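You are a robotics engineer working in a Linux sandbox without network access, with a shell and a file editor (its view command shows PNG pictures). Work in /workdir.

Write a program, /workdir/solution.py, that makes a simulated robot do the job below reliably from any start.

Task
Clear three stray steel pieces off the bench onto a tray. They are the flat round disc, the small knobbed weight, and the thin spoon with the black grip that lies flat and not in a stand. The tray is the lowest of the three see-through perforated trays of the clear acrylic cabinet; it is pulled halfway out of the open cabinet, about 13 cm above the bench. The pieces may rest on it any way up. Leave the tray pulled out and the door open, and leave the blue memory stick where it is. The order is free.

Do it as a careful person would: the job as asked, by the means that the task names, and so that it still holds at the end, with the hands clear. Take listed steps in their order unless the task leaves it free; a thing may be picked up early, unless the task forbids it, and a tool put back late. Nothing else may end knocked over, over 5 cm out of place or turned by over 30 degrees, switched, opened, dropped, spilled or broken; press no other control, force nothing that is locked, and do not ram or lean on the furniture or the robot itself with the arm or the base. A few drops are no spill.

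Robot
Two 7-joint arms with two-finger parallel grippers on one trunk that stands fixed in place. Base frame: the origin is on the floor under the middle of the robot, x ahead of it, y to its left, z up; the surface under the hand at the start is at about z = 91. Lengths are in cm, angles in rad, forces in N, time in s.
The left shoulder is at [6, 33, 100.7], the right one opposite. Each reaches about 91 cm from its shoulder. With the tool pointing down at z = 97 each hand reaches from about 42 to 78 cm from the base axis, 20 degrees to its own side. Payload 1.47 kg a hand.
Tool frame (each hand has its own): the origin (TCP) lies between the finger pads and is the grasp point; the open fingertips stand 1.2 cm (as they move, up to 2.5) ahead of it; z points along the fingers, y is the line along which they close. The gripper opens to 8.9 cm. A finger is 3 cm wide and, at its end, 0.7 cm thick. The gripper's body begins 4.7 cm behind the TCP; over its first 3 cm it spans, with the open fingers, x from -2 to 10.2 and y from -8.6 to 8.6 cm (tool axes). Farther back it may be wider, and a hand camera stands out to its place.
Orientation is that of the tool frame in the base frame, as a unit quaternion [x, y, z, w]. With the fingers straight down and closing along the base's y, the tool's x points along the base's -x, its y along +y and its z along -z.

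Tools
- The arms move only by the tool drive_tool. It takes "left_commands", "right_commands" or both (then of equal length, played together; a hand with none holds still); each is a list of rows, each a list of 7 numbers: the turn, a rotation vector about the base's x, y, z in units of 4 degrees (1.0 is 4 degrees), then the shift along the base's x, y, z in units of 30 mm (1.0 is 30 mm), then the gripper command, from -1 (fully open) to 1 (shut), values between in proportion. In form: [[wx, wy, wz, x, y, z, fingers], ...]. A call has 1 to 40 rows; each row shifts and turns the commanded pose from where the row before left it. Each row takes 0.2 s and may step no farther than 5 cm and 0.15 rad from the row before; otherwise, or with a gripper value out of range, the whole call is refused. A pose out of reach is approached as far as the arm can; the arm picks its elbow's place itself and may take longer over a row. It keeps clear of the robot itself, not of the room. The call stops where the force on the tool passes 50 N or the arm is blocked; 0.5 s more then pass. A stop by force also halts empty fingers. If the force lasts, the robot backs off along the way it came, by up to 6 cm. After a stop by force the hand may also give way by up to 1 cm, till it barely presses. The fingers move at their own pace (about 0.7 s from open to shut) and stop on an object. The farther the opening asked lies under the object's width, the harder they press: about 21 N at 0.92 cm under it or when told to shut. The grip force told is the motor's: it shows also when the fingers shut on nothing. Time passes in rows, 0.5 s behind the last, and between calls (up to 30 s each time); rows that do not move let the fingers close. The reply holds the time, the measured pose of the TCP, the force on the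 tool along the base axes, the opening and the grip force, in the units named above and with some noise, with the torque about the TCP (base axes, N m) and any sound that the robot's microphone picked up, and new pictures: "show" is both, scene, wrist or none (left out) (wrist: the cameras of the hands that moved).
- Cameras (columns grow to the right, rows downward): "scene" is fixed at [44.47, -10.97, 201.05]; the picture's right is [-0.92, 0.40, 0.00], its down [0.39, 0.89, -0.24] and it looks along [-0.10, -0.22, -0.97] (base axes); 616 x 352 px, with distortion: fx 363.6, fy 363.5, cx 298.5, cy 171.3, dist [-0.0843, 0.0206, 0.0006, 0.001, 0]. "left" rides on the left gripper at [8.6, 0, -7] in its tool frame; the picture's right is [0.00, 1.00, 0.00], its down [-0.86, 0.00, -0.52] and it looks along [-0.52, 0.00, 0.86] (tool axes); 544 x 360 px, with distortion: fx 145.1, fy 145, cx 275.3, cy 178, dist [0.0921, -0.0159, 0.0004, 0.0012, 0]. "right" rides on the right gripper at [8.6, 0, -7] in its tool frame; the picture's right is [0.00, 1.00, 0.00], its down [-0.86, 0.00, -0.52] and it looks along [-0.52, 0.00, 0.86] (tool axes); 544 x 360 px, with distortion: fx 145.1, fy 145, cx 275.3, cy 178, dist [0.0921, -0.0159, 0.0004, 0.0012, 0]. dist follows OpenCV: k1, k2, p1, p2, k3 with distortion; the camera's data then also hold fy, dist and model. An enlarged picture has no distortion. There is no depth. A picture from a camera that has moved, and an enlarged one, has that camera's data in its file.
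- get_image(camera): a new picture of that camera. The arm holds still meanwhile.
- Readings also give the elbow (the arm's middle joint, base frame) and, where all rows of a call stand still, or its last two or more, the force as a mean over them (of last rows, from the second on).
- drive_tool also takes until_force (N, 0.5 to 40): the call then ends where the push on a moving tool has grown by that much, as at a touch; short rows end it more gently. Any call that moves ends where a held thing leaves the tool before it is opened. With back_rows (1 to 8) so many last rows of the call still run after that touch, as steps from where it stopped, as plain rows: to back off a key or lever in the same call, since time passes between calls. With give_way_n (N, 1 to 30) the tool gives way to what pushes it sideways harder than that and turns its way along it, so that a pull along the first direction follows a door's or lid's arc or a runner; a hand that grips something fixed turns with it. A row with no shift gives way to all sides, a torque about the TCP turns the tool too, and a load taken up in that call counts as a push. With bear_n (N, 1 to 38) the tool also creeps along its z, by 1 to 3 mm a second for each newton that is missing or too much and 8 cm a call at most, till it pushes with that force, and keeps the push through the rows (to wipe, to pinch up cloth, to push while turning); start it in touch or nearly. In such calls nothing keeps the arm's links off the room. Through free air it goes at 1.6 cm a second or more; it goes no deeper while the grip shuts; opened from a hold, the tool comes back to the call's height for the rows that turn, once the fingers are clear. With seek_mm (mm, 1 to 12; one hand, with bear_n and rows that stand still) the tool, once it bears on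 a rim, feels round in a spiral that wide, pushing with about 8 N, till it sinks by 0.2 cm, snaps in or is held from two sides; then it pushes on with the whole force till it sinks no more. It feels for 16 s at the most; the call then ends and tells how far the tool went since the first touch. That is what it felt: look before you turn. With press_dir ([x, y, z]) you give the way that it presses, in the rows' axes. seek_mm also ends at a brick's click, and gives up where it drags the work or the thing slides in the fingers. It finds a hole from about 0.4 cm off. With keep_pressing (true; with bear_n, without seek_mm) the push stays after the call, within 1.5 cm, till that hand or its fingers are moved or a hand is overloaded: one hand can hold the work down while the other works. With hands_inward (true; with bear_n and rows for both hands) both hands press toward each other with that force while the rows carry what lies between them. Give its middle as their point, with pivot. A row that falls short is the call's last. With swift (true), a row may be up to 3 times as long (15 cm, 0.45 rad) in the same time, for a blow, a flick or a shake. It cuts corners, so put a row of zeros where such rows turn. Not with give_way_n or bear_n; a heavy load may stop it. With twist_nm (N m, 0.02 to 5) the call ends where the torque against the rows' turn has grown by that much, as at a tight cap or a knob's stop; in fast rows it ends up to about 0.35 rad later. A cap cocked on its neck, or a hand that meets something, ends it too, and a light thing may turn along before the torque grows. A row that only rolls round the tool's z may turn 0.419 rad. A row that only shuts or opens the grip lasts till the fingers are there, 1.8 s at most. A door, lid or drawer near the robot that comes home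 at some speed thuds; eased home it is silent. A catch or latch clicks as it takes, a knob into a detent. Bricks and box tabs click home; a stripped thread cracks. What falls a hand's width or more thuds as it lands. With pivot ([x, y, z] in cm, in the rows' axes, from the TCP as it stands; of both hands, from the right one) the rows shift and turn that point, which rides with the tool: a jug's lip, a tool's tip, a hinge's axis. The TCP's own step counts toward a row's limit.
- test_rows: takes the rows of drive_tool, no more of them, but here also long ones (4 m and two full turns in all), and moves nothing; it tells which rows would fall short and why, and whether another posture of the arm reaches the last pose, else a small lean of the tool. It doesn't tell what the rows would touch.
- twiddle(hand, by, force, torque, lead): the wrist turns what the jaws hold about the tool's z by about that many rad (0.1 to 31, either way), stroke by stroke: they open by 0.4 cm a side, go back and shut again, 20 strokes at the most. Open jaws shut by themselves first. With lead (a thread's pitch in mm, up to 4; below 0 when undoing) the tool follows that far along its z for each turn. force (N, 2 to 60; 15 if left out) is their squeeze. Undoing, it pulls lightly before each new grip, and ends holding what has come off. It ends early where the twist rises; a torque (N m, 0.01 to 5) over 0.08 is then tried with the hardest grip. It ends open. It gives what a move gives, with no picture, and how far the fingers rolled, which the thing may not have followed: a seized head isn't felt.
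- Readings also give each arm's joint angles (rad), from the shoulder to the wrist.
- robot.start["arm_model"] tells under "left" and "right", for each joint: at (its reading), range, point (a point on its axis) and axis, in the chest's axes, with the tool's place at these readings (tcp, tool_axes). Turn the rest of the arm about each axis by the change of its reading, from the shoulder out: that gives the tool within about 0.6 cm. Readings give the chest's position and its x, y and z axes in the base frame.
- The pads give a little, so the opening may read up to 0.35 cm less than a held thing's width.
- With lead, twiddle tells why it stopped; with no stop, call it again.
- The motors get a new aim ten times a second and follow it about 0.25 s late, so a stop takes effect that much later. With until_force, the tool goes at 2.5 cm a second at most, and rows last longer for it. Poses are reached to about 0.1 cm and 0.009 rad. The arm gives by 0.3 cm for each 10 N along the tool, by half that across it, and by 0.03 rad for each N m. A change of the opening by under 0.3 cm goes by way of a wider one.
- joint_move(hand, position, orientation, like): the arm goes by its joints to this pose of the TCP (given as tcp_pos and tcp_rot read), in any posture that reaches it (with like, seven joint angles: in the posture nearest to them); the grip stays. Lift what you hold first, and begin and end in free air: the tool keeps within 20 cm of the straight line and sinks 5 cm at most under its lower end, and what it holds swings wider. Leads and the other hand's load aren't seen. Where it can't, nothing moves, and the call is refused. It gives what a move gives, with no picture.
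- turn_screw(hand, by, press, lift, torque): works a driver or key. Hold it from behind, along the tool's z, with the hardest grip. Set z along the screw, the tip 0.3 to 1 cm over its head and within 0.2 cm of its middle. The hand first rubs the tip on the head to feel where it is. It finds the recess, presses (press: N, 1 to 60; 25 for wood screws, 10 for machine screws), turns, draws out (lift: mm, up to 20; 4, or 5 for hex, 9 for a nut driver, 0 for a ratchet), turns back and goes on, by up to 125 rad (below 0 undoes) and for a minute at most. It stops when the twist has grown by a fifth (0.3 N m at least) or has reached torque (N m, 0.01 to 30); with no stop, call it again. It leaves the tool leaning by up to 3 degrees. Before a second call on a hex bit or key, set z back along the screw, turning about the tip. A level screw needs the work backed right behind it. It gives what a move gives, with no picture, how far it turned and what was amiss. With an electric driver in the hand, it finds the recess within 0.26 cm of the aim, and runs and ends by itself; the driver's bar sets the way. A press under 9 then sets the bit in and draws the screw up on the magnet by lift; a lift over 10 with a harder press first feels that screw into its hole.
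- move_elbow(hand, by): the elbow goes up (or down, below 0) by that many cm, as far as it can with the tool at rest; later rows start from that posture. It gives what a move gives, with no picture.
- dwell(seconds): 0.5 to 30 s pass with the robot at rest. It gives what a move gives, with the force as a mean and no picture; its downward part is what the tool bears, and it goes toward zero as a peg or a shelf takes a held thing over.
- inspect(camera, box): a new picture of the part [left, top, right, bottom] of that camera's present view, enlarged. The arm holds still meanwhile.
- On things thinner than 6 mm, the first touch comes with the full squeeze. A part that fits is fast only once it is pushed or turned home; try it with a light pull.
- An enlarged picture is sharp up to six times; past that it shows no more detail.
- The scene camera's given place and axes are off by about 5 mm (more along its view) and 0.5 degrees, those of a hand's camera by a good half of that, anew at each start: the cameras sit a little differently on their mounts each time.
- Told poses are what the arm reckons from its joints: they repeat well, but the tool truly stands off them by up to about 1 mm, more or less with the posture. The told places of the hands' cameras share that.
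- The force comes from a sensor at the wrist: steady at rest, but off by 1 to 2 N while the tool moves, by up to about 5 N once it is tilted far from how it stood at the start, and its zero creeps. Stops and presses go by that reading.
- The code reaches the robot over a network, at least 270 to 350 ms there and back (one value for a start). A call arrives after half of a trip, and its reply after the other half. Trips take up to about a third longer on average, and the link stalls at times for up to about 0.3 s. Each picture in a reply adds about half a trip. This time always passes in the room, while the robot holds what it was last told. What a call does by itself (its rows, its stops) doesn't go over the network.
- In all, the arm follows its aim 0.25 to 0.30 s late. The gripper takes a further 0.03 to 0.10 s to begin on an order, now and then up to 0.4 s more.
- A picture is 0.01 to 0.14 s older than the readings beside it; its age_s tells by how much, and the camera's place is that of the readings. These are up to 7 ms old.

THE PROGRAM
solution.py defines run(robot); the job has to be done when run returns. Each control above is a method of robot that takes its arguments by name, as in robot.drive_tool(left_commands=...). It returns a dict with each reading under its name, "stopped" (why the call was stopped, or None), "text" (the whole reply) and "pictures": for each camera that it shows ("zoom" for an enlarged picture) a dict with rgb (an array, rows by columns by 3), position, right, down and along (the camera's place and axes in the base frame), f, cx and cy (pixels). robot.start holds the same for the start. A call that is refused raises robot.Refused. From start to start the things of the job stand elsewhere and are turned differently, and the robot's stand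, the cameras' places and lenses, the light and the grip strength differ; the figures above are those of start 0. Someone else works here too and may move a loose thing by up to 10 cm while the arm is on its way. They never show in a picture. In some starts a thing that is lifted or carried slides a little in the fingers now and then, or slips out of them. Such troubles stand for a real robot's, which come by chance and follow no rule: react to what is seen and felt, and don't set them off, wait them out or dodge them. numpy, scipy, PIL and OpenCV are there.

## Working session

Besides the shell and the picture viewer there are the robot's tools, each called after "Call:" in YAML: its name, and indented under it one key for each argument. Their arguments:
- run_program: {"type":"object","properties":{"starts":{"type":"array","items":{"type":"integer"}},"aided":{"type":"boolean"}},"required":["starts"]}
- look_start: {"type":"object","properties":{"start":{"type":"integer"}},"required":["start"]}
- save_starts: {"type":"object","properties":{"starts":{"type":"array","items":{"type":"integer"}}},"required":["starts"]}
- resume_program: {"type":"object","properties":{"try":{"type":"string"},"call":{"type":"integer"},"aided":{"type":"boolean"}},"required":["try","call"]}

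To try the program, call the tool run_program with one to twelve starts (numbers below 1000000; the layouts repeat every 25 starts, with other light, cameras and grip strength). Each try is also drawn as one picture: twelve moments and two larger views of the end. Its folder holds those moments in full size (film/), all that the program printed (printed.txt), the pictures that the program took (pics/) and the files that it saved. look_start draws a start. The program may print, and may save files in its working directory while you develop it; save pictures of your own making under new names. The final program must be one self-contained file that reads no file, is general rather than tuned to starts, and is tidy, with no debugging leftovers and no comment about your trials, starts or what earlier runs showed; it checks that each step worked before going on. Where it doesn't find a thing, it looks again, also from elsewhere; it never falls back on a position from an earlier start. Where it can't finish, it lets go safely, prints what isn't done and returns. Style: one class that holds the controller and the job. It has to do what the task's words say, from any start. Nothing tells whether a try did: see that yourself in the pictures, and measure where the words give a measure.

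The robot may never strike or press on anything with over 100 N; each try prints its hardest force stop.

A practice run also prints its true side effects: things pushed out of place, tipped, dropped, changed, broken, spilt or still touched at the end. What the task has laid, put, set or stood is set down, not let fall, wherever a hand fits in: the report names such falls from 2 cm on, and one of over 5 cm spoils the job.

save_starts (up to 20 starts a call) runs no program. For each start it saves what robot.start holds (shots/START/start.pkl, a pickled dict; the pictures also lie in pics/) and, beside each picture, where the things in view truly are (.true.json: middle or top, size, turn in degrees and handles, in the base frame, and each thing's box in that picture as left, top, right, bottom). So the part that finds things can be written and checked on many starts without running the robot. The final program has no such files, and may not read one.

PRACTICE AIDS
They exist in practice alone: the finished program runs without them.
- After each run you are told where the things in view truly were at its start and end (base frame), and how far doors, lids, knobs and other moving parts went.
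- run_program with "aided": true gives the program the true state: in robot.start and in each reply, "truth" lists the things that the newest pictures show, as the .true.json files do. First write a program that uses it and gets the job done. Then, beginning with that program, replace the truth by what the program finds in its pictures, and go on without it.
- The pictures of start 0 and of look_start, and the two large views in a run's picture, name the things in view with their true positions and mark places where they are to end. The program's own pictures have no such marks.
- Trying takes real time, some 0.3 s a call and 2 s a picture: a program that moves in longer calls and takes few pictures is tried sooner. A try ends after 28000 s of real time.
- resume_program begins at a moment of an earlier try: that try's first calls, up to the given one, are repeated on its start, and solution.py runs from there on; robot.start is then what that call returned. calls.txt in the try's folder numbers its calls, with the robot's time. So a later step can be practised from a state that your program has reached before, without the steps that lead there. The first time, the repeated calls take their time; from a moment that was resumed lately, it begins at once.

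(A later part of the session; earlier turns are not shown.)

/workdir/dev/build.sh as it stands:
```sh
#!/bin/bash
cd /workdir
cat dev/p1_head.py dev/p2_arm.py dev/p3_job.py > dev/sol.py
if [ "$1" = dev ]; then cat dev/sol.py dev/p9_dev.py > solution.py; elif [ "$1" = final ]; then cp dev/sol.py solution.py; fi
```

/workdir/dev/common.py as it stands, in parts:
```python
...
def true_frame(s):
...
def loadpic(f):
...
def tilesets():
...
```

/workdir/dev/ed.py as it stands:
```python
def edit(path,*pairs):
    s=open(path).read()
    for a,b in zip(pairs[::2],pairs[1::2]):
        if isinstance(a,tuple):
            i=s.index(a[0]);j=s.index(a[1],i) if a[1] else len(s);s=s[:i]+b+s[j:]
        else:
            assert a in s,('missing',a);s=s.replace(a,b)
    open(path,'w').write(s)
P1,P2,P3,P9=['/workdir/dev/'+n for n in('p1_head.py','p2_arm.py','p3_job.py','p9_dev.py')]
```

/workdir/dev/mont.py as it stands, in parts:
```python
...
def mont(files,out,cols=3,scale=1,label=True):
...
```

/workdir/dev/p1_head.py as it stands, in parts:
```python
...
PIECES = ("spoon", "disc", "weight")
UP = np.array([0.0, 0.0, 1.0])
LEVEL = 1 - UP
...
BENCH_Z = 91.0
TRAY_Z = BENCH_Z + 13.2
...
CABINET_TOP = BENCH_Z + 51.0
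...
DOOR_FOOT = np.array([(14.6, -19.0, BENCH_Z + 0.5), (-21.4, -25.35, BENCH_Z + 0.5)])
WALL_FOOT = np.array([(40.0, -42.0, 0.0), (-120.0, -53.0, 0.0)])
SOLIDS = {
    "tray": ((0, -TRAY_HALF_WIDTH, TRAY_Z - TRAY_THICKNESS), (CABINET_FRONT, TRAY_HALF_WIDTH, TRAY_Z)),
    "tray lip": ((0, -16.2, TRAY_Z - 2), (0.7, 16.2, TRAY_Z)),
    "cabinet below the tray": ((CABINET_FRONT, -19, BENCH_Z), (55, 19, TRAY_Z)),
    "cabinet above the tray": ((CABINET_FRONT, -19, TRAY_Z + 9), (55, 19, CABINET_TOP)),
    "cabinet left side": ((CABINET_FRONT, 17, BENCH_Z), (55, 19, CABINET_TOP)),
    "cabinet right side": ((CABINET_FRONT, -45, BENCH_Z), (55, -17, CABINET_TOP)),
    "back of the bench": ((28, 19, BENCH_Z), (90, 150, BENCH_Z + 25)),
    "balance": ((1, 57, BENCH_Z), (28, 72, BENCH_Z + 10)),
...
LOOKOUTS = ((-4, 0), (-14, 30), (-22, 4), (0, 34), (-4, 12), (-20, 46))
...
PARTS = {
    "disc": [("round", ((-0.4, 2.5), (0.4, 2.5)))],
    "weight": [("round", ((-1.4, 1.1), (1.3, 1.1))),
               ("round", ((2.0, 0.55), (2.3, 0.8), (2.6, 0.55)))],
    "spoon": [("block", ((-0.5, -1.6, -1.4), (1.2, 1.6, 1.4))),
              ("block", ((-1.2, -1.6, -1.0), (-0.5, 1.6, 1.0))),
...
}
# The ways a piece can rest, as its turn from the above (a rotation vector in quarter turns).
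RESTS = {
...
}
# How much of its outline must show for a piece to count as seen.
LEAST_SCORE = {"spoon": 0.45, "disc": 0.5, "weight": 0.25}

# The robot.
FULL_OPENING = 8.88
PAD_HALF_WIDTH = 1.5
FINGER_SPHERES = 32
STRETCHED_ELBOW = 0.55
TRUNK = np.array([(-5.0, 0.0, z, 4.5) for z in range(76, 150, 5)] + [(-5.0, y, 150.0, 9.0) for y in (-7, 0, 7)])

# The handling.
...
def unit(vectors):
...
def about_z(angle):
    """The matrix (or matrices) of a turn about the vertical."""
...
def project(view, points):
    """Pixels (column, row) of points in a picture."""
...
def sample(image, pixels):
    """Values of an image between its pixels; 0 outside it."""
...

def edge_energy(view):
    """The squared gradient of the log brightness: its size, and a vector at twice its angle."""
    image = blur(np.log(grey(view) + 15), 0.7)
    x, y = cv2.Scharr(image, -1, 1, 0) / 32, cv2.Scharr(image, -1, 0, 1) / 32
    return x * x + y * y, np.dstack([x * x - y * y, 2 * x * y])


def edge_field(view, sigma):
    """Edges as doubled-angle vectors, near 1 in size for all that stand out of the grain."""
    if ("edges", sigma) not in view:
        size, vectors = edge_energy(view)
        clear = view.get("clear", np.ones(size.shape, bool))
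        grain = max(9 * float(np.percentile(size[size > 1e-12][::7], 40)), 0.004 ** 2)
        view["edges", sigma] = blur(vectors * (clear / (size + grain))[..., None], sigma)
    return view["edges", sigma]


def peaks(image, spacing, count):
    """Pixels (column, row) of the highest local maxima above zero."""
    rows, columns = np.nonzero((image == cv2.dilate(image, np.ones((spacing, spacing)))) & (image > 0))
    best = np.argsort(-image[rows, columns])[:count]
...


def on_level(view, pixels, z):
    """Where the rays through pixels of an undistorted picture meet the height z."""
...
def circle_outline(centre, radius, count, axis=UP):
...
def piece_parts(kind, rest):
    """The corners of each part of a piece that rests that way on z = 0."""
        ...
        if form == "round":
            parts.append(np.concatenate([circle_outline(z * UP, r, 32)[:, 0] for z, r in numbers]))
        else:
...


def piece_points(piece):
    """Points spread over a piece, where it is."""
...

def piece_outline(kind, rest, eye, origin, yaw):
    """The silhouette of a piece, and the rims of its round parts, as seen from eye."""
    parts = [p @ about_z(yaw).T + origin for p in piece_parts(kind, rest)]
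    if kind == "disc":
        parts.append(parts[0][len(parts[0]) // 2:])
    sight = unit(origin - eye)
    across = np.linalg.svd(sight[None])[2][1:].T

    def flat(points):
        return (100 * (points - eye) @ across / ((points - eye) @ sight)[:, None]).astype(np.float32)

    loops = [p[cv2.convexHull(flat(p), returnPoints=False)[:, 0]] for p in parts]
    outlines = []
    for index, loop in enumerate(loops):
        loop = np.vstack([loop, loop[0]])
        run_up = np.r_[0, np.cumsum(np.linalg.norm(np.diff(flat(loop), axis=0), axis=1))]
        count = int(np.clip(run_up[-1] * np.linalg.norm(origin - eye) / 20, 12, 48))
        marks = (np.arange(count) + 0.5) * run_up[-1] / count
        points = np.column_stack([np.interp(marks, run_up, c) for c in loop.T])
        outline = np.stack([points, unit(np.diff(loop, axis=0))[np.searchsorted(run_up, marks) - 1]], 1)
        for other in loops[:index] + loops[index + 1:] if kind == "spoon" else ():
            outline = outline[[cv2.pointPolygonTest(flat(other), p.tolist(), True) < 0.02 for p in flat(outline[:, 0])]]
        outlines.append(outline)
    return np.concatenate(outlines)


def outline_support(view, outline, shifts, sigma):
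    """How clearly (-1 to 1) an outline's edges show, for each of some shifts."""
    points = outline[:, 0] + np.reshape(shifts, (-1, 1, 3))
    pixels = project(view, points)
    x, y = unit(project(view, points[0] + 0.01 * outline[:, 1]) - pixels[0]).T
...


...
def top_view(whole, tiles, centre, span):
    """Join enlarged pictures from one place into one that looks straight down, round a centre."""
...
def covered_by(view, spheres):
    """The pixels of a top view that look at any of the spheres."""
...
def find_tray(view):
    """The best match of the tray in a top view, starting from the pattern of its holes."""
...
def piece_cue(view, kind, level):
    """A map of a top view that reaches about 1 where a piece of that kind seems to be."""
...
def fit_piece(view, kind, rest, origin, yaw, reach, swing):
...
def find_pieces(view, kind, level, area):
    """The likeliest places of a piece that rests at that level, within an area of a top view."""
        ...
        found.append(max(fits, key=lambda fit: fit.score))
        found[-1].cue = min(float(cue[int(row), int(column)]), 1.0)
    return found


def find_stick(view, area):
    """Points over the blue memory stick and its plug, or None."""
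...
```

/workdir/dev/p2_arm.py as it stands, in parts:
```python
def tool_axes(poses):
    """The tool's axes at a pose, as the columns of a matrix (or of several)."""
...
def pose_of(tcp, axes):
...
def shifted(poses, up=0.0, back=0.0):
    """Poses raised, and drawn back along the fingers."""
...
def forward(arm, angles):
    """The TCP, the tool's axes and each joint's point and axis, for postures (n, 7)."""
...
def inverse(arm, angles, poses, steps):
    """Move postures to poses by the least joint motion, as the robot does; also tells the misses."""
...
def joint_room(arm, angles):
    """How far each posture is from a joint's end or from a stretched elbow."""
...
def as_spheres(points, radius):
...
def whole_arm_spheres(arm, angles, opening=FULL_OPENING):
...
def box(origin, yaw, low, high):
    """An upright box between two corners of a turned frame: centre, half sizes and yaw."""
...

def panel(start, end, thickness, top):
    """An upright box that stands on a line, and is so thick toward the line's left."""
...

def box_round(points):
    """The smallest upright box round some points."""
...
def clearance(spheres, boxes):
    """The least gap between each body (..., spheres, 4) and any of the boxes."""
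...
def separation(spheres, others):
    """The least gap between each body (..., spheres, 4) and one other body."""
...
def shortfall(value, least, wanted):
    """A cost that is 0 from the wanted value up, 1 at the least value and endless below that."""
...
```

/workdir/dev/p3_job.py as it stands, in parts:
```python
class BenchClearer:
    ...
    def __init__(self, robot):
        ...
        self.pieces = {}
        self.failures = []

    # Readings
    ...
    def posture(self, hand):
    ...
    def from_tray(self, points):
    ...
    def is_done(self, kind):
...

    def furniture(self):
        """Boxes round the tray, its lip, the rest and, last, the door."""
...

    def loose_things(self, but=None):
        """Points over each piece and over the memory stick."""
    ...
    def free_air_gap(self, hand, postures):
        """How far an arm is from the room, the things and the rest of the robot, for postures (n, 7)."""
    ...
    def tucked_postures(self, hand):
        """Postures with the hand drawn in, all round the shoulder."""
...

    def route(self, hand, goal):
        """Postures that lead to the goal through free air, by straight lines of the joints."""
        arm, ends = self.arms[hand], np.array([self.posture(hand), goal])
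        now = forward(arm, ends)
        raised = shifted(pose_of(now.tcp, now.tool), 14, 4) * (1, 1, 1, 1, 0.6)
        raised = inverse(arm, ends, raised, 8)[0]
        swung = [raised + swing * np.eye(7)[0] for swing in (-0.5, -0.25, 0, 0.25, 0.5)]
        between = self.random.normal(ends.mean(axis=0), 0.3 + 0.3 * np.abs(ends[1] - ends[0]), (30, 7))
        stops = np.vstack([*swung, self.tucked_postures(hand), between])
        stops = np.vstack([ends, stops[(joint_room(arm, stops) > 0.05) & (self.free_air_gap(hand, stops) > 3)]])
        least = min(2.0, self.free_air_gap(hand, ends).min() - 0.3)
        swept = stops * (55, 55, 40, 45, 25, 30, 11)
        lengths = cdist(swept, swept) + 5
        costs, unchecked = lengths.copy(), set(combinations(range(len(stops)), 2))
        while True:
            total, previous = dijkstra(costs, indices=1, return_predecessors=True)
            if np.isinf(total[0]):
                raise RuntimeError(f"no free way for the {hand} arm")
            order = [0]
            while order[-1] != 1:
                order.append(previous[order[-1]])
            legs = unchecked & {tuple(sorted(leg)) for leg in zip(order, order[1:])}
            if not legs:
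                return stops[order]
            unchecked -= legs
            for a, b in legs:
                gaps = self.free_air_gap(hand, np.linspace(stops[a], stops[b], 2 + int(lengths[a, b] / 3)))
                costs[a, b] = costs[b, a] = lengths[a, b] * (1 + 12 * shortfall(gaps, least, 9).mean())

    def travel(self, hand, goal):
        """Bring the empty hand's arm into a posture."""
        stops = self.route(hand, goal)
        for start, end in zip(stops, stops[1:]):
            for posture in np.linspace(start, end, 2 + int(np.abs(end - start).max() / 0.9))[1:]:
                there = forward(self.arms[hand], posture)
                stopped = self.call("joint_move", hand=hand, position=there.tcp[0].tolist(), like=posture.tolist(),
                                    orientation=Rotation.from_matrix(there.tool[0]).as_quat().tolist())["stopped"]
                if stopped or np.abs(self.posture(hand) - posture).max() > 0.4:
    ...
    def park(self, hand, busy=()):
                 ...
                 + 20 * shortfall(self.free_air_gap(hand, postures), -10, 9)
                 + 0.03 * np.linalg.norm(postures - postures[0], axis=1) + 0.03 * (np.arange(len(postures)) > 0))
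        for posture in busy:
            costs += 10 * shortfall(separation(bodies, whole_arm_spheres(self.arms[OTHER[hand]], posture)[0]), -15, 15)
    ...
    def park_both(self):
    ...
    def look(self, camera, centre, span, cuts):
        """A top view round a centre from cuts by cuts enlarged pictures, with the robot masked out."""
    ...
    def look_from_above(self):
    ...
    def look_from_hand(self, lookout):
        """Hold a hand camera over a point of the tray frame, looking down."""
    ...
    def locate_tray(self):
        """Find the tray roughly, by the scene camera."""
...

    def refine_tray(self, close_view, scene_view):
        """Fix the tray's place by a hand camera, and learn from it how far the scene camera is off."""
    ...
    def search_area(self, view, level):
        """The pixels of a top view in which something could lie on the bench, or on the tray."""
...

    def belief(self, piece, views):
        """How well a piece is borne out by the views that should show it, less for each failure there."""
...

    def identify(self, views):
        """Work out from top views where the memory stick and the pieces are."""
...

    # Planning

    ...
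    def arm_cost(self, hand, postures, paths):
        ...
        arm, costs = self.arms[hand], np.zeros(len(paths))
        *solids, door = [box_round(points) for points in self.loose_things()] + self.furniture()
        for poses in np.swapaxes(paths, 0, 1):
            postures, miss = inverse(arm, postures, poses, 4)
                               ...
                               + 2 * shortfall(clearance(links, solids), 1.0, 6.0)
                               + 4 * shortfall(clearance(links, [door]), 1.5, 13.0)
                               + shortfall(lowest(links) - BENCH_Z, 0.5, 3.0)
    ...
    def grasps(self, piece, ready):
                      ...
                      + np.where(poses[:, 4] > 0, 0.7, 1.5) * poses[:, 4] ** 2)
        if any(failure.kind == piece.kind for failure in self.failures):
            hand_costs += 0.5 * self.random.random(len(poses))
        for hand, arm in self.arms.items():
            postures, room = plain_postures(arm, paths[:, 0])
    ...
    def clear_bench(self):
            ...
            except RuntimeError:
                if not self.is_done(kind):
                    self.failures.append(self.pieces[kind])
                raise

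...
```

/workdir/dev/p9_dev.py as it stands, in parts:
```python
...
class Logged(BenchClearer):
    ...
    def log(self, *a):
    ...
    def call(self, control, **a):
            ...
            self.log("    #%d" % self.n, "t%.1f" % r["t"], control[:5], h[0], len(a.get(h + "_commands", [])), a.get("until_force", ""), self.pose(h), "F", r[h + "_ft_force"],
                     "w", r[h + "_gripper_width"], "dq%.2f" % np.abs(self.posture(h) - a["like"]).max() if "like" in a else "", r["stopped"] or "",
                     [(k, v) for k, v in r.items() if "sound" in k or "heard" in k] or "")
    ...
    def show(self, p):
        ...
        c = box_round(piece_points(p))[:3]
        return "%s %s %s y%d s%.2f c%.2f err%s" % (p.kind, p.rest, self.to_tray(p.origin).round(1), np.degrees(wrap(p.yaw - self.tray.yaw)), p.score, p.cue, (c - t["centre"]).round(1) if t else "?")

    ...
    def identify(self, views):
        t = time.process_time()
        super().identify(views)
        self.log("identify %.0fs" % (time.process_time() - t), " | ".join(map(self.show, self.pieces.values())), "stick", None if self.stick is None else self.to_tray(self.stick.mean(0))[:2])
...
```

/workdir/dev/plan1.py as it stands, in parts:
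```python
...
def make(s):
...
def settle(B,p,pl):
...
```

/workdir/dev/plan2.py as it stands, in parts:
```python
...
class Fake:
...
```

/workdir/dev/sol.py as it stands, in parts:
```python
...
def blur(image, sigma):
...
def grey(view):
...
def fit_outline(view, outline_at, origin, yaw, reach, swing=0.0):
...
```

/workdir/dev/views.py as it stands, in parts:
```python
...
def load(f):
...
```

View /tmp/a.png

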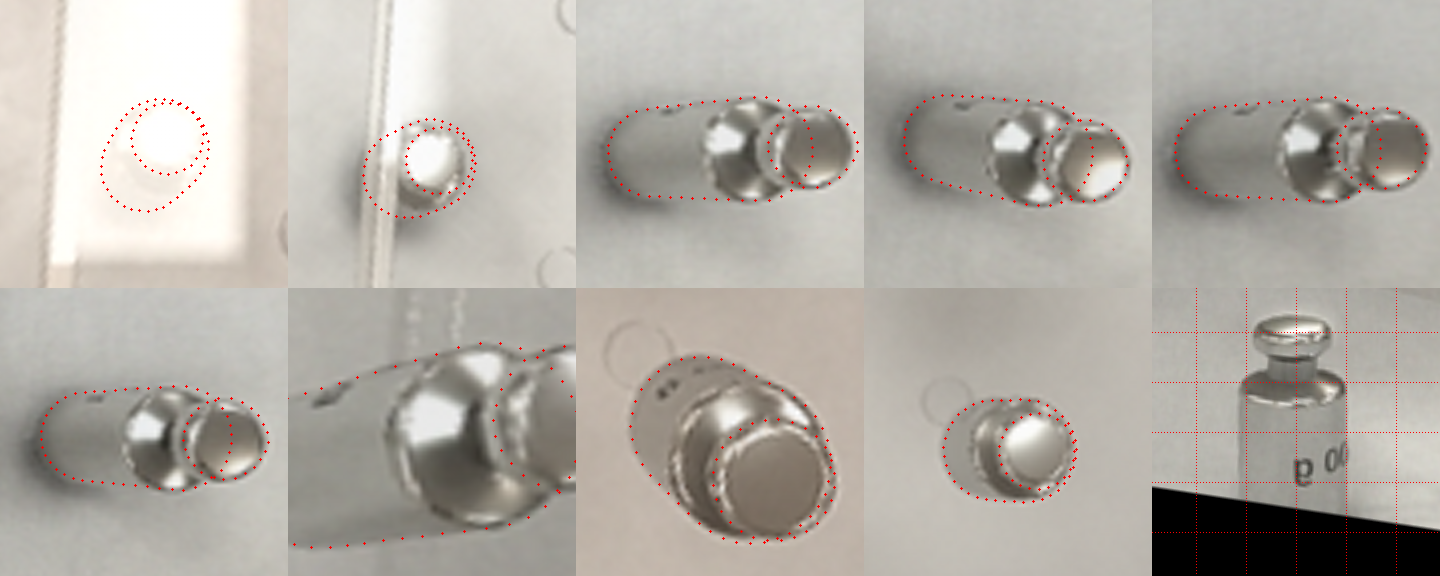

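View /tmp/b.png

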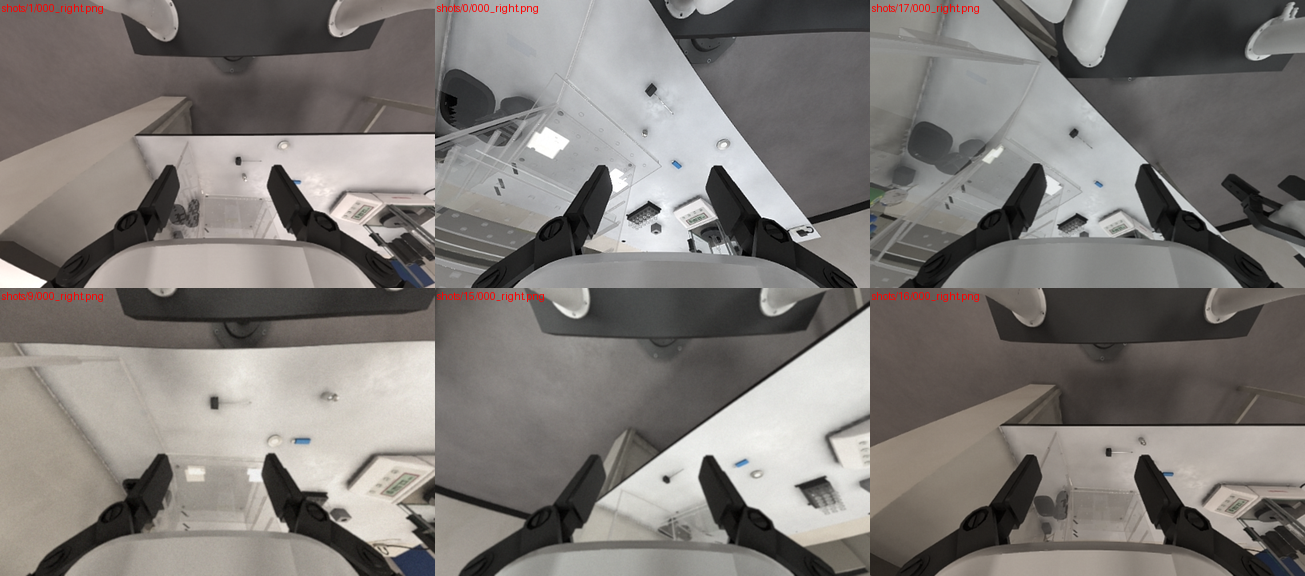

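```bash
cd /workdir && cat > /tmp/t.py <<'E'
import sys; sys.path.insert(0,'/workdir/dev')
from views import *
import re
l=[x for x in open('runs/010_start6/log.txt') if 'joint r' in x][-1]
pose=np.array(re.search(r'\[(.*?)\]',l)[1].split(),float);A=tool_axes(pose)
p=loadpic('runs/010_start6/pics/000_right.png')
im=cv2.imread('runs/010_start6/film.png')[600:1000,658:1262,::-1]
p.update(rgb=cv2.resize(im,(544,360)),position=pose[:3]+A@[8.6,0,-7],right=A@[0,1,0],down=A@[-.856,0,-.517],along=A@[-.517,0,.856])
ims=[]
def plan(p,s,z):
    c,u,v=true_frame(s);o=c+17.2*u;R=about_z(np.arctan2(-u[1],-u[0]))
    X,Y=np.meshgrid(np.arange(60,-220,-.8),np.arange(200,-180,-.8),indexing='ij')
    P=np.stack([X,Y,0*X+z],-1)@R.T+o
    im=sample(p['rgb'],project(p,P)).copy()
    for x in range(-200,60,50):
        for y in range(-150,200,50): cv2.circle(im,(int((200-y)/.8),int((60-x)/.8)),4 if x==0==y else 2,(255,0,0),-1)
    for y in(-33,33):
        q=(np.array([6,y,0])-o)@R;cv2.circle(im,(int((200-q[1])/.8),int((60-q[0])/.8)),6,(0,255,0),1)
    ims.append(im)
plan(p,6,0)
for s,h,z in((1,'right',0),(15,'right',0),(17,'left',0),(15,'left',91),(9,'left',91)): plan(pickle.load(open(f'shots/{s}/start.pkl','rb'))['pictures'][h],s,z)
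mont(ims,'/tmp/a.png',3)
E
python3 /tmp/t.py
```

```text
(no output)
```

View /tmp/a.png

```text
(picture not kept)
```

```bash
cd /workdir/dev && python3 - <<'E'
from ed import *
edit(P1,'''WALL_FOOT = np.array([(40.0, -42.0, 0.0), (-120.0, -53.0, 0.0)])
''','','''    "back of the bench"''','''    "pillar": ((-23, -70, 0), (90, -43, 250)),
    "back of the bench"''',
'''((-1.4, 1.1), (1.3, 1.1))),
               ("round", ((2.0, 0.55), (2.3, 0.8), (2.6, 0.55)))],''','''((-1.4, 1.08), (1.3, 1.08))),
               ("round", ((2.05, 0.62), (2.3, 0.77), (2.58, 0.62)))],''',
('# How much of its','\n# The robot.'),'''# How clearly its outline must show for a piece to be worth a closer look, and to count as seen.
LEAST_SCORE = 0.3
SURE_SCORE = 0.45
''',
('def piece_outline(','def outline_support'),'''def piece_outline(kind, rest, eye, origin, yaw):
    """The silhouettes of a piece's parts, and the rims of their round ends, as far as eye sees them."""
    parts = [part @ about_z(yaw).T + origin for part in piece_parts(kind, rest)]
    sight = unit(origin - eye)
    across = np.linalg.svd(sight[None])[2][1:].T * np.linalg.norm(origin - eye)

    def flat(points):
        return ((points - eye) @ across / ((points - eye) @ sight)[:, None]).astype(np.float32)

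    hulls = [part[cv2.convexHull(flat(part), returnPoints=False)[:, 0]] for part in parts]
    depths = [part.mean(axis=0) @ sight for part in parts]
    outlines = []
    for (form, _), part, hull, depth in zip(PARTS[kind], parts, hulls, depths):
        rims = [part[:RIM_POINTS], part[-RIM_POINTS:]] if form == "round" else []
        covers = [flat(other) for other, far in zip(hulls, depths) if other is not hull and (far < depth or not rims)]
        for loop in [hull] + [rim for rim in rims if rim.mean(axis=0) @ sight < depth]:
            loop = np.vstack([loop, loop[0]])
            run_up = np.r_[0, np.cumsum(np.linalg.norm(np.diff(flat(loop), axis=0), axis=1))]
            count = int(np.clip(5 * run_up[-1], 12, 48))
            marks = (np.arange(count) + 0.5) * run_up[-1] / count
            points = np.column_stack([np.interp(marks, run_up, c) for c in loop.T])
            outline = np.stack([points, unit(np.diff(loop, axis=0))[np.searchsorted(run_up, marks) - 1]], 1)
            for cover in covers:
                inward = unit(np.roll(cover, -1, axis=0) - cover) @ ((0, 1), (-1, 0))
                outline = outline[((flat(outline[:, 0])[:, None] - cover) * inward).sum(axis=2).min(axis=1) < 0.02]
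            outlines.append(outline)
    return np.concatenate(outlines)


''','circle_outline(z * UP, r, 32)','circle_outline(z * UP, r, RIM_POINTS)','''# The ways a piece can''','''RIM_POINTS = 32
# The ways a piece can''')
edit(P2,('def panel(','def box_round('),'')
edit(P3,('    def furniture(','    def loose_things'),'''    def door(self, top):
        hinge, end = self.from_tray(DOOR_FOOT * LEVEL)
        yaw = np.arctan2(end[1] - hinge[1], end[0] - hinge[0])
        return box(hinge, yaw, (-2, -1, BENCH_Z), (np.linalg.norm(end - hinge) + 1.5, 3, top))

    def furniture(self):
        """Boxes round the tray, its lip and the rest."""
        return [box(self.tray.origin, self.tray.yaw, *corners) for corners in SOLIDS.values()] + [self.door(CABINET_TOP)]

''',
'''        *solids, door = [box_round(points) for points in self.loose_things()] + self.furniture()
''','''        solids = self.furniture()[:-1] + [box_round(points) for points in self.loose_things()]
''','4 * shortfall(clearance(links, [door]), 1.5, 13.0)','3 * shortfall(clearance(links, [self.door(200)]), 1.5, 13.0)',
('    def route(','    def travel('),'''    def route(self, hand, goal):
        """Postures that lead to the goal through free air, by straight lines of the joints."""
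        arm, ends = self.arms[hand], np.array([self.posture(hand), goal])
        now = forward(arm, ends)
        raised = inverse(arm, ends, shifted(pose_of(now.tcp, now.tool), 14, 4) * (1, 1, 1, 1, 0.6), 8)[0]
        swung = [raised + swing * np.eye(7)[0] for swing in (-0.5, -0.25, 0, 0.25, 0.5)]
        stops = np.vstack([*swung, self.tucked_postures(hand)])
        for count in (30, 100, 200):
            stops = np.vstack([stops, self.random.normal(np.linspace(*ends, count), 0.5)])
            stops = stops[(joint_room(arm, stops) > 0.1) & (self.free_air_gap(hand, stops) > 3)]
            way = self.shortest_way(hand, np.vstack([ends, stops]))
            if way is not None:
                return way
        raise RuntimeError(f"no free way for the {hand} arm")

    def shortest_way(self, hand, stops):
        """A short and roomy way from the first posture to the second by any of the others, or None."""
        least = min(2.0, self.free_air_gap(hand, stops[:2]).min() - 0.3)
        lengths = cdist(stops * JOINT_LEVERS, stops * JOINT_LEVERS) + 5
        costs, unchecked = 1.5 * lengths, set(combinations(range(len(stops)), 2))
        for _ in range(400):
            total, previous = dijkstra(costs, indices=1, return_predecessors=True)
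            if np.isinf(total[0]):
                break
            order = [0]
            while order[-1] != 1:
                order.append(previous[order[-1]])
            legs = unchecked & {tuple(sorted(leg)) for leg in zip(order, order[1:])}
            if not legs:
                return stops[order]
            unchecked -= legs
            for a, b in legs:
                gaps = self.free_air_gap(hand, np.linspace(stops[a], stops[b], 2 + int(lengths[a, b] / 3)))
                costs[a, b] = costs[b, a] = lengths[a, b] * (1 + 6 * shortfall(gaps, least, 8).mean())
        return None

''',
'''                 + 0.03 * np.linalg.norm(postures - postures[0], axis=1) + 0.03 * (np.arange(len(postures)) > 0))
''','''                 + 0.5 * shortfall(np.abs(bodies[..., 1]).min(axis=1), 0, 20)
                 + 0.03 * np.linalg.norm(postures - postures[0], axis=1) + 0.03 * (np.arange(len(postures)) > 0))
''',
('    def belief(','    # Planning'),'''    def sightings(self, view, kind, level):
        """What looks like a piece of that kind in a view, but for known things; the clearest first."""
        known = as_spheres(np.vstack([np.empty((0, 3)), *self.loose_things(but=kind)]), 1.0)
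        found = find_pieces(view, kind, level, self.search_area(view, level) & ~covered_by(view, known))
        return sorted(found, key=lambda piece: -piece.score)

    def bears_out(self, view, piece):
        """Whether a view from elsewhere shows a piece in the same place, or can't see that place."""
        if sample(np.float32(view["clear"]), project(view, piece_points(piece))).mean() < 0.8:
            return True
        return fit_piece(view, piece.kind, piece.rest, piece.origin, piece.yaw, 0.7, 0.03).score > LEAST_SCORE

    def identify(self, scene_view, tray_view, *more_views):
        """Work out from top views where the memory stick and the pieces are."""
        views = (scene_view, tray_view, *more_views)
        sticks = (find_stick(view, self.search_area(view, BENCH_Z)) for view in views)
        self.stick = next((stick for stick in sticks if stick is not None), self.stick)
        self.pieces = {}
        for kind in PIECES:
            found = [piece for view in views[1:] for piece in self.sightings(view, kind, TRAY_Z)
                     if piece.score > SURE_SCORE and self.bears_out(scene_view, piece)]
            found = found or [piece for view in views for piece in self.sightings(view, kind, BENCH_Z)]
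            for piece, mistake in product(found, self.mistakes):
                if mistake.kind == kind and np.linalg.norm(mistake.origin - piece.origin) < 1.5:
                    piece.score *= 0.75
            best = max(found, key=lambda piece: piece.score, default=None)
            if best is not None and best.score > LEAST_SCORE:
                self.pieces[kind] = best

    def survey(self):
        """Look over the tray and the bench; from further places too while a piece isn't clearly seen."""
        if self.tray is None:
            self.locate_tray()
        tray_view = self.look_from_hand(LOOKOUTS[0])
        if tray_view is None:
            raise RuntimeError("the tray is out of reach")
        self.park_both()
        views = [self.look_from_above(), tray_view]
        self.refine_tray(*views)
        self.identify(*views)
        for lookout in LOOKOUTS[1:]:
            if sum(piece.score > SURE_SCORE for piece in self.pieces.values()) == len(PIECES):
                break
            if view := self.look_from_hand(lookout):
                views.append(view)
                self.identify(*views)

    def look_closely(self, hand, piece):
        """Find a piece again by the camera of a hand that stands before it."""
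        level = TRAY_Z if self.is_done(piece.kind) else BENCH_Z
        view = self.look(hand, box_round(piece_points(piece))[:3], 20 if level == TRAY_Z else 14, 1)
        found = self.sightings(view, piece.kind, level)
        if not found or found[0].score < SURE_SCORE:
            self.mistakes.append(piece)
            raise RuntimeError(f"the {piece.kind} isn't where it should be")
        return found[0]

''','def refine_tray(self, close_view, scene_view)','def refine_tray(self, scene_view, close_view)',
'''        self.failures = []
''','''        self.mistakes = []
        self.failures = dict.fromkeys(PIECES, 0)
''','''        if any(failure.kind == piece.kind for failure in self.failures):
            hand_costs += 0.5 * self.random.random(len(poses))
''','''        if not ready:
            hand_costs += 0.3 * self.failures[piece.kind] * self.random.random(len(poses))
''','''                if not self.is_done(kind):
                    self.failures.append(self.pieces[kind])
''','''                self.failures[kind] += 1
''')
edit(P1,'''        found[-1].cue = min(float(cue[int(row), int(column)]), 1.0)
''','''        found[-1].score *= min(float(cue[int(row), int(column)]), 1.0)
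''','''STRETCHED_ELBOW = 0.55
''','''STRETCHED_ELBOW = 0.55
JOINT_LEVERS = np.array([55, 55, 40, 45, 25, 30, 11])  # about how far a turn of each joint moves the arm
''')
edit(P9,'def identify(self, views)','def identify(self, *views)','super().identify(views)','super().identify(*views)',' c%.2f err',' err','p.score, p.cue,','p.score,','r["stopped"] or ""','(r["stopped"] or "")[:110]')
E
cd ..; dev/build.sh dev; cat > /tmp/t.py <<'E'
import sys; sys.path.insert(0,'/workdir/dev')
from views import *
for n in (2,3,8,9,10,11,12,13,14):
    v=load('runs/010_start6/view%02d.pkl'%n);c=np.array(v['truth']['steel check weight']['centre'])
    f=fit_piece(v,'weight','upright',c-2*UP,0,.8,0)
    o=on_level(v,project(v,c),c[2]-.9)-1.1*UP
    print(n,'%.2f'%f.score,f.origin-c+2*UP,'%.2f'%max(fit_piece(v,'weight','lying',o,a,1.2,np.pi/4).score for a in np.arange(4)*np.pi/2),sample(cv2.dilate(piece_cue(v,'weight',c[2]-2),np.ones((21,21))),project(v,c[None]+UP)))
E
export OMP_NUM_THREADS=1 OPENBLAS_NUM_THREADS=1; python3 /tmp/t.py; python3 dev/plan2.py 0 1 2 6 9 13 > /tmp/o1 & python3 dev/plan2.py 15 16 17 18 20 21 > /tmp/o2; wait; cat /tmp/o1 /tmp/o2
```

```text
2 0.22 [ 0.24 -0.19  0.  ] 0.42 [0.06]
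3 0.40 [-0.3 -0.6  0. ] 0.36 [1.14]
8 0.47 [ 0.06 -0.18  0.  ] 0.41 [1.79]
9 0.51 [ 0.11 -0.11  0.  ] 0.46 [1.94]
10 0.50 [ 0.   -0.18  0.  ] 0.40 [1.93]
11 0.45 [ 0.06 -0.17  0.  ] 0.43 [1.98]
12 0.59 [ 0.03 -0.19  0.  ] 0.37 [1.21]
13 0.63 [ 0.17 -0.26  0.  ] 0.26 [1.23]
14 0.57 [ 0.18 -0.31  0.  ] 0.30 [1.27]
0 [11, 10] right n5 g9 | [0, -30] n3 g8 | sr3.1 n1 g6 | dr4.1 n4 g3 | wr2.2 n2 g4 | right n4 g7 |  n3 g8 | 14s
1 [11, 11] left n6 g5 | [-15, 0] n2 g10 | sl1.5 n4 g4 | dl1.4 n3 g4 | wl1.3 n3 g4 | left n2 g6 |  n2 g10 | 11s
2 [10, 11] left n7 g8 | [45, -60] n2 g10 | sl1.5 n4 g4 | dl1.4 n3 g4 | wl1.5 n4 g4 | left n2 g5 |  n2 g10 | 10s
6 [10, 11] right n6 g10 | [0, -14] n4 g4 | sl1.5 n2 g4 | dl1.3 n3 g4 | wl1.6 n3 g3 | right n7 g5 |  n5 g5 | 7s
9 [8, 6] left n11 g6 | [15, -89] n2 g10 | sl1.5 n4 g4 | dl2.0 n3 g2 | wl0.6 n5 g5 | left n2 g7 |  n2 g10 | 34s
13 [11, 11] right n6 g10 | [0, 15] n2 g3 | sl1.9 n2 g4 | dr1.1 n4 g4 | wr1.3 n2 g7 | right n1 g9 |  n2 g3 | 32s
15 [9, 9] right n6 g9 | [59, 14] n2 g10 | sl1.5 n3 g4 | dl2.1 n3 g4 | wl2.0 n4 g3 | right n7 g4 |  n2 g10 | 11s
16 [7, 7] left n6 g5 | [-15, 0] n2 g10 | sl1.5 n4 g4 | dl1.6 n2 g4 | wl1.1 n4 g5 | left n2 g6 |  n2 g10 | 15s
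17 [11, -1] right n6 g-1 | [0, -14] n3 g6 | sr5.3 n5 g4 | dr5.1 n5 g4 | wr1.8 n3 g4 | right n2 g4 |  n3 g6 | 18s
18 [10, 4] left n12 g4 | [30, -89] n2 g9 | sl1.5 n6 g4 | dl1.6 n3 g4 | wl1.8 n5 g5 | left n1 g8 |  n2 g9 | 42s
20 [7, 7] right n6 g7 | [0, 15] n3 g5 | sl1.5 n2 g4 | dr1.0 n5 g3 | wl1.1 n7 g5 | right n5 g5 |  n2 g6 | 16s
21 [11, 4] right n4 g4 | [0, 0] n2 g7 | sr5.3 n2 g4 | dr5.6 n4 g4 | wr3.7 n5 g-2 | right n2 g0 |  n2 g7 | 23s
```

```bash
cd /workdir && cat > /tmp/t.py <<'E'
import sys; sys.path.insert(0,'/workdir/dev')
from views import *
ims=[];e=[]
for n in (8,11,12,13,14):
    v=load('runs/010_start6/view%02d.pkl'%n);c=np.array(v['truth']['steel check weight']['centre'])
    f=fit_piece(v,'weight','upright',c-2*UP,0,.8,0);k=3 if n==12 else 4
    o=on_level(v,project(v,c),c[2]-.9)-1.1*UP
    g=max((fit_piece(v,'weight','lying',o,a,1.2,np.pi/4) for a in np.arange(4)*np.pi/2),key=lambda f:f.score)
    ims.append(crop(v,c+.5*UP,144/k,k,[piece_outline('weight','upright',v['position'],f.origin,0),piece_outline('weight','lying',v['position'],g.origin,g.yaw)]))
    F=edge_field(v,.8);hsv=np.dstack([(np.degrees(np.arctan2(F[...,1],F[...,0]))%360)/2,255+0*F[...,0],255*np.linalg.norm(F,axis=2)]).astype(np.uint8)
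    e.append(crop(dict(v,rgb=cv2.cvtColor(hsv,cv2.COLOR_HSV2RGB)),c+.5*UP,144/k,k))
mont(ims+e,'/tmp/a.png',5)
E
python3 /tmp/t.py
```

```text
(no output)
```

View /tmp/a.png

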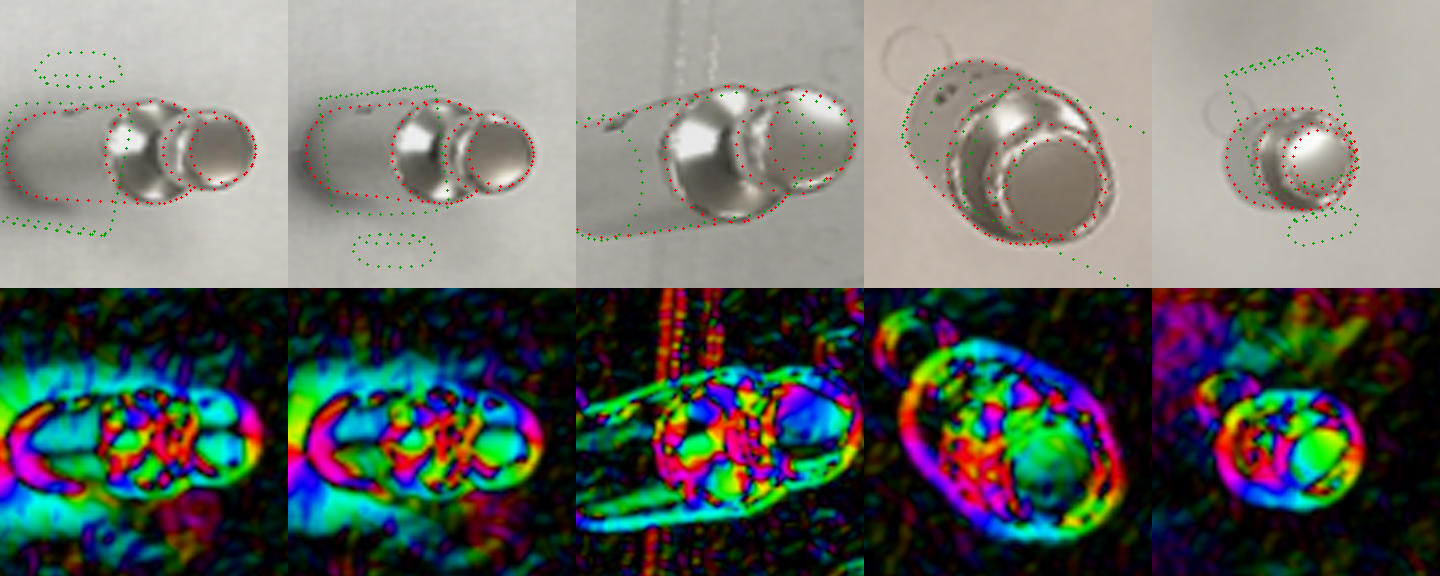

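```bash
cd /workdir && cat > /tmp/t.py <<'E'
import sys; sys.path.insert(0,'/workdir/dev')
from views import *
import sol
def variant(hp,pre,floor):
    def edge_field(view,sigma):
        if ('edges',sigma) not in view:
            im=np.log(grey(view)+15);im=blur(im,.7)-(blur(im,hp) if hp else 0)
            x,y=cv2.Scharr(im,-1,1,0)/32,cv2.Scharr(im,-1,0,1)/32;size,vec=x*x+y*y,np.dstack([x*x-y*y,2*x*y])
            grain=max(9*float(np.percentile(size[size>1e-12][::7],40)),floor**2)
            if pre: size=blur(size,pre)
            view['edges',sigma]=blur(vec*(view['clear']/(size+grain))[...,None],sigma)
        return view['edges',sigma]
    sol.edge_field=edge_field
for var in ((0,0,.004),(0,0,.015),(0,1,.004),(0,1,.015),(0,1.5,.015),(4,0,.004),(4,1,.004),(4,1.5,.004),(4,1,.01),(4,2,.01)):
  variant(*var);print(var,end=' ')
  for n in (3,8,9,10,11,12,13,14):
    v=load('runs/010_start6/view%02d.pkl'%n);c=np.array(v['truth']['steel check weight']['centre'])
    f=fit_piece(v,'weight','upright',c-2*UP,0,.8,0)
    o=on_level(v,project(v,c),c[2]-.9)-1.1*UP
    print('%.2f/%.2f'%(f.score,max(fit_piece(v,'weight','lying',o,a,1.2,np.pi/4).score for a in np.arange(4)*np.pi/2)),end=' ')
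  for n in (2,3):
    v=load('runs/010_start6/view%02d.pkl'%n);t=fit_outline(v,tray_outline,v['tray'].origin,v['tray'].yaw,1,.01);print('T%.2f'%t.score,t.origin[:2],end=' ')
  print()
E
export OMP_NUM_THREADS=1 OPENBLAS_NUM_THREADS=1; python3 /tmp/t.py
```

```text
(0, 0, 0.004) 0.40/0.36 0.47/0.41 0.51/0.46 0.50/0.40 0.45/0.43 0.59/0.37 0.63/0.26 0.57/0.30 T0.58 [70.28 -7.58] T0.67 [69.69 -7.82] 
(0, 0, 0.015) 0.35/0.30 0.46/0.35 0.49/0.40 0.48/0.35 0.44/0.37 0.57/0.36 0.62/0.25 0.53/0.27 T0.52 [70.28 -7.58] T0.52 [69.69 -7.87] 
(0, 1, 0.004) 0.43/0.41 0.56/0.40 0.59/0.48 0.59/0.41 0.55/0.43 0.70/0.43 0.77/0.31 0.68/0.31 T0.71 [70.28 -7.58] T0.80 [69.65 -7.87] 
(0, 1, 0.015) 0.40/0.36 0.55/0.37 0.57/0.42 0.58/0.37 0.54/0.38 0.67/0.41 0.75/0.30 0.65/0.29 T0.65 [70.28 -7.58] T0.64 [69.65 -7.87] 
(0, 1.5, 0.015) 0.44/0.41 0.63/0.42 0.63/0.45 0.66/0.40 0.60/0.40 0.78/0.49 0.88/0.36 0.78/0.35 T0.75 [70.28 -7.58] T0.73 [69.65 -7.87] 
(4, 0, 0.004) 0.45/0.35 0.46/0.38 0.50/0.35 0.49/0.37 0.48/0.41 0.57/0.37 0.61/0.34 0.50/0.35 T0.58 [70.28 -7.58] T0.67 [69.69 -7.87] 
(4, 1, 0.004) 0.49/0.40 0.56/0.38 0.59/0.39 0.58/0.40 0.56/0.44 0.69/0.43 0.75/0.36 0.62/0.34 T0.72 [70.28 -7.58] T0.80 [69.65 -7.87] 
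(4, 1.5, 0.004) 0.54/0.46 0.64/0.45 0.65/0.44 0.67/0.45 0.64/0.47 0.79/0.50 0.86/0.36 0.76/0.37 T0.85 [70.28 -7.58] T0.92 [69.65 -7.92] 
(4, 1, 0.01) 0.48/0.39 0.55/0.39 0.58/0.38 0.58/0.39 0.56/0.43 0.69/0.43 0.74/0.35 0.61/0.29 T0.70 [70.28 -7.58] T0.71 [69.65 -7.87] 
(4, 2, 0.01) 0.56/0.44 0.72/0.50 0.70/0.48 0.75/0.50 0.71/0.50 0.89/0.57 0.96/0.39 0.85/0.40 T0.94 [70.28 -7.58] T0.91 [69.65 -7.87] 
```

```bash
cd /workdir/dev && python3 - <<'E'
from ed import *
edit(P1,('def edge_energy','def peaks('),'''def edge_energy(view):
    """The squared gradient of the log brightness, without soft shading: its size, and a vector at twice its angle."""
    if "energy" not in view:
        image = np.log(grey(view) + 15)
        image = blur(image, 0.7) - blur(image, 4)
        x, y = (view.get("clear", 1) * cv2.Scharr(image, -1, *order) / 32 for order in ((1, 0), (0, 1)))
        view["energy"] = x * x + y * y, np.dstack([x * x - y * y, 2 * x * y])
    return view["energy"]


def edge_field(view, sigma):
    """Edges as doubled-angle vectors, near 1 in size for all that stand out of the grain."""
    if ("edges", sigma) not in view:
        size, vectors = edge_energy(view)
        grain = max(9 * float(np.percentile(np.r_[0, size[size > 1e-12][::7]], 40)), 0.01 ** 2)
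        view["edges", sigma] = blur(vectors / (blur(size, 1) + grain)[..., None], sigma)
    return view["edges", sigma]


''','''    size, vectors = edge_energy(view)
    size, vectors = blur(size * view["clear"], 2.5), blur(vectors * view["clear"][..., None], 2.5)
''','''    size, vectors = (blur(image, 2.5) for image in edge_energy(view))
''')
E
cd ..; dev/build.sh dev; cat > /tmp/t.py <<'E'
import sys; sys.path.insert(0,'/workdir/dev')
from plan2 import *
np.set_printoptions(precision=2)
E=np.array([e for s in range(30) for e in make(s).camera_errors.values()]);print(E.mean(0),E.std(0),(E==0).all(1).sum())
B=make(21);F=B.robot=Fake(B);B.park_both()
for k in PIECES:
    p=B.pieces[k];pl=B.plan(p)
    if k!='weight': settle(B,p,pl)
    b=whole_arm_spheres(B.arms[pl.hand],pl.posture,6.)
    print(k,np.degrees(pl.grasp[4]),pl.posture,B.free_air_gap(pl.hand,pl.posture),np.array([clearance(b,[x])[0] for x in B.furniture()]),separation(b[:,17:],B.arms[pl.hand].column))
for s,d in tilesets():
    sc=d['start']['pictures']['scene'];v=top_view(dict(sc),d['tiles'],on_level(sc,(sc['cx'],sc['cy']),91),90);t=find_tray(v);c,u,_=true_frame(s)
    print('%d:%.2f/%.1f'%(s,t.score,np.linalg.norm(t.origin-c-17.2*u)),end=' ')
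E
export OMP_NUM_THREADS=1 OPENBLAS_NUM_THREADS=1; python3 /tmp/t.py
```

```text
[ 0.06  0.04 -0.01] [0.24 0.17 0.34] 0
spoon 55.0 [ 0.32  0.23 -0.02  1.81 -0.43  1.96  2.66] [4.26] [ 5.7   5.64 21.84 24.06 22.47 33.36 19.61 34.42 32.06 40.97  4.8 ] [22.61]
disc -29.999999999999996 [ 0.27  0.62 -0.02  1.14 -0.49  1.14 -1.95] [5.09] [13.81 15.28 19.63 20.4  19.46 36.74 21.1  22.62 11.54 22.98  5.09] [54.17]
weight 75.0 [-1.27 -1.39  1.28  3.   -0.57 -0.61  1.71] [-1.65] [ 5.57  4.18 18.35 23.49 20.89 29.33 25.33 32.52 43.87 56.32 13.87] [10.15]
0:0.47/0.2 1:0.59/0.7 2:0.55/1.1 3:0.71/0.8 4:0.61/1.7 5:0.58/1.1 6:0.72/0.8 7:0.74/0.6 8:0.71/0.5 9:0.58/0.3 10:0.64/1.4 11:0.72/1.3 13:0.64/1.6 14:0.71/1.0 15:0.81/0.4 16:0.57/1.0 17:0.64/1.6 18:0.45/0.8 19:0.66/1.2 20:0.56/0.7 21:0.67/1.0 22:0.67/0.3 24:0.71/0.2 31:0.70/0.6 
```

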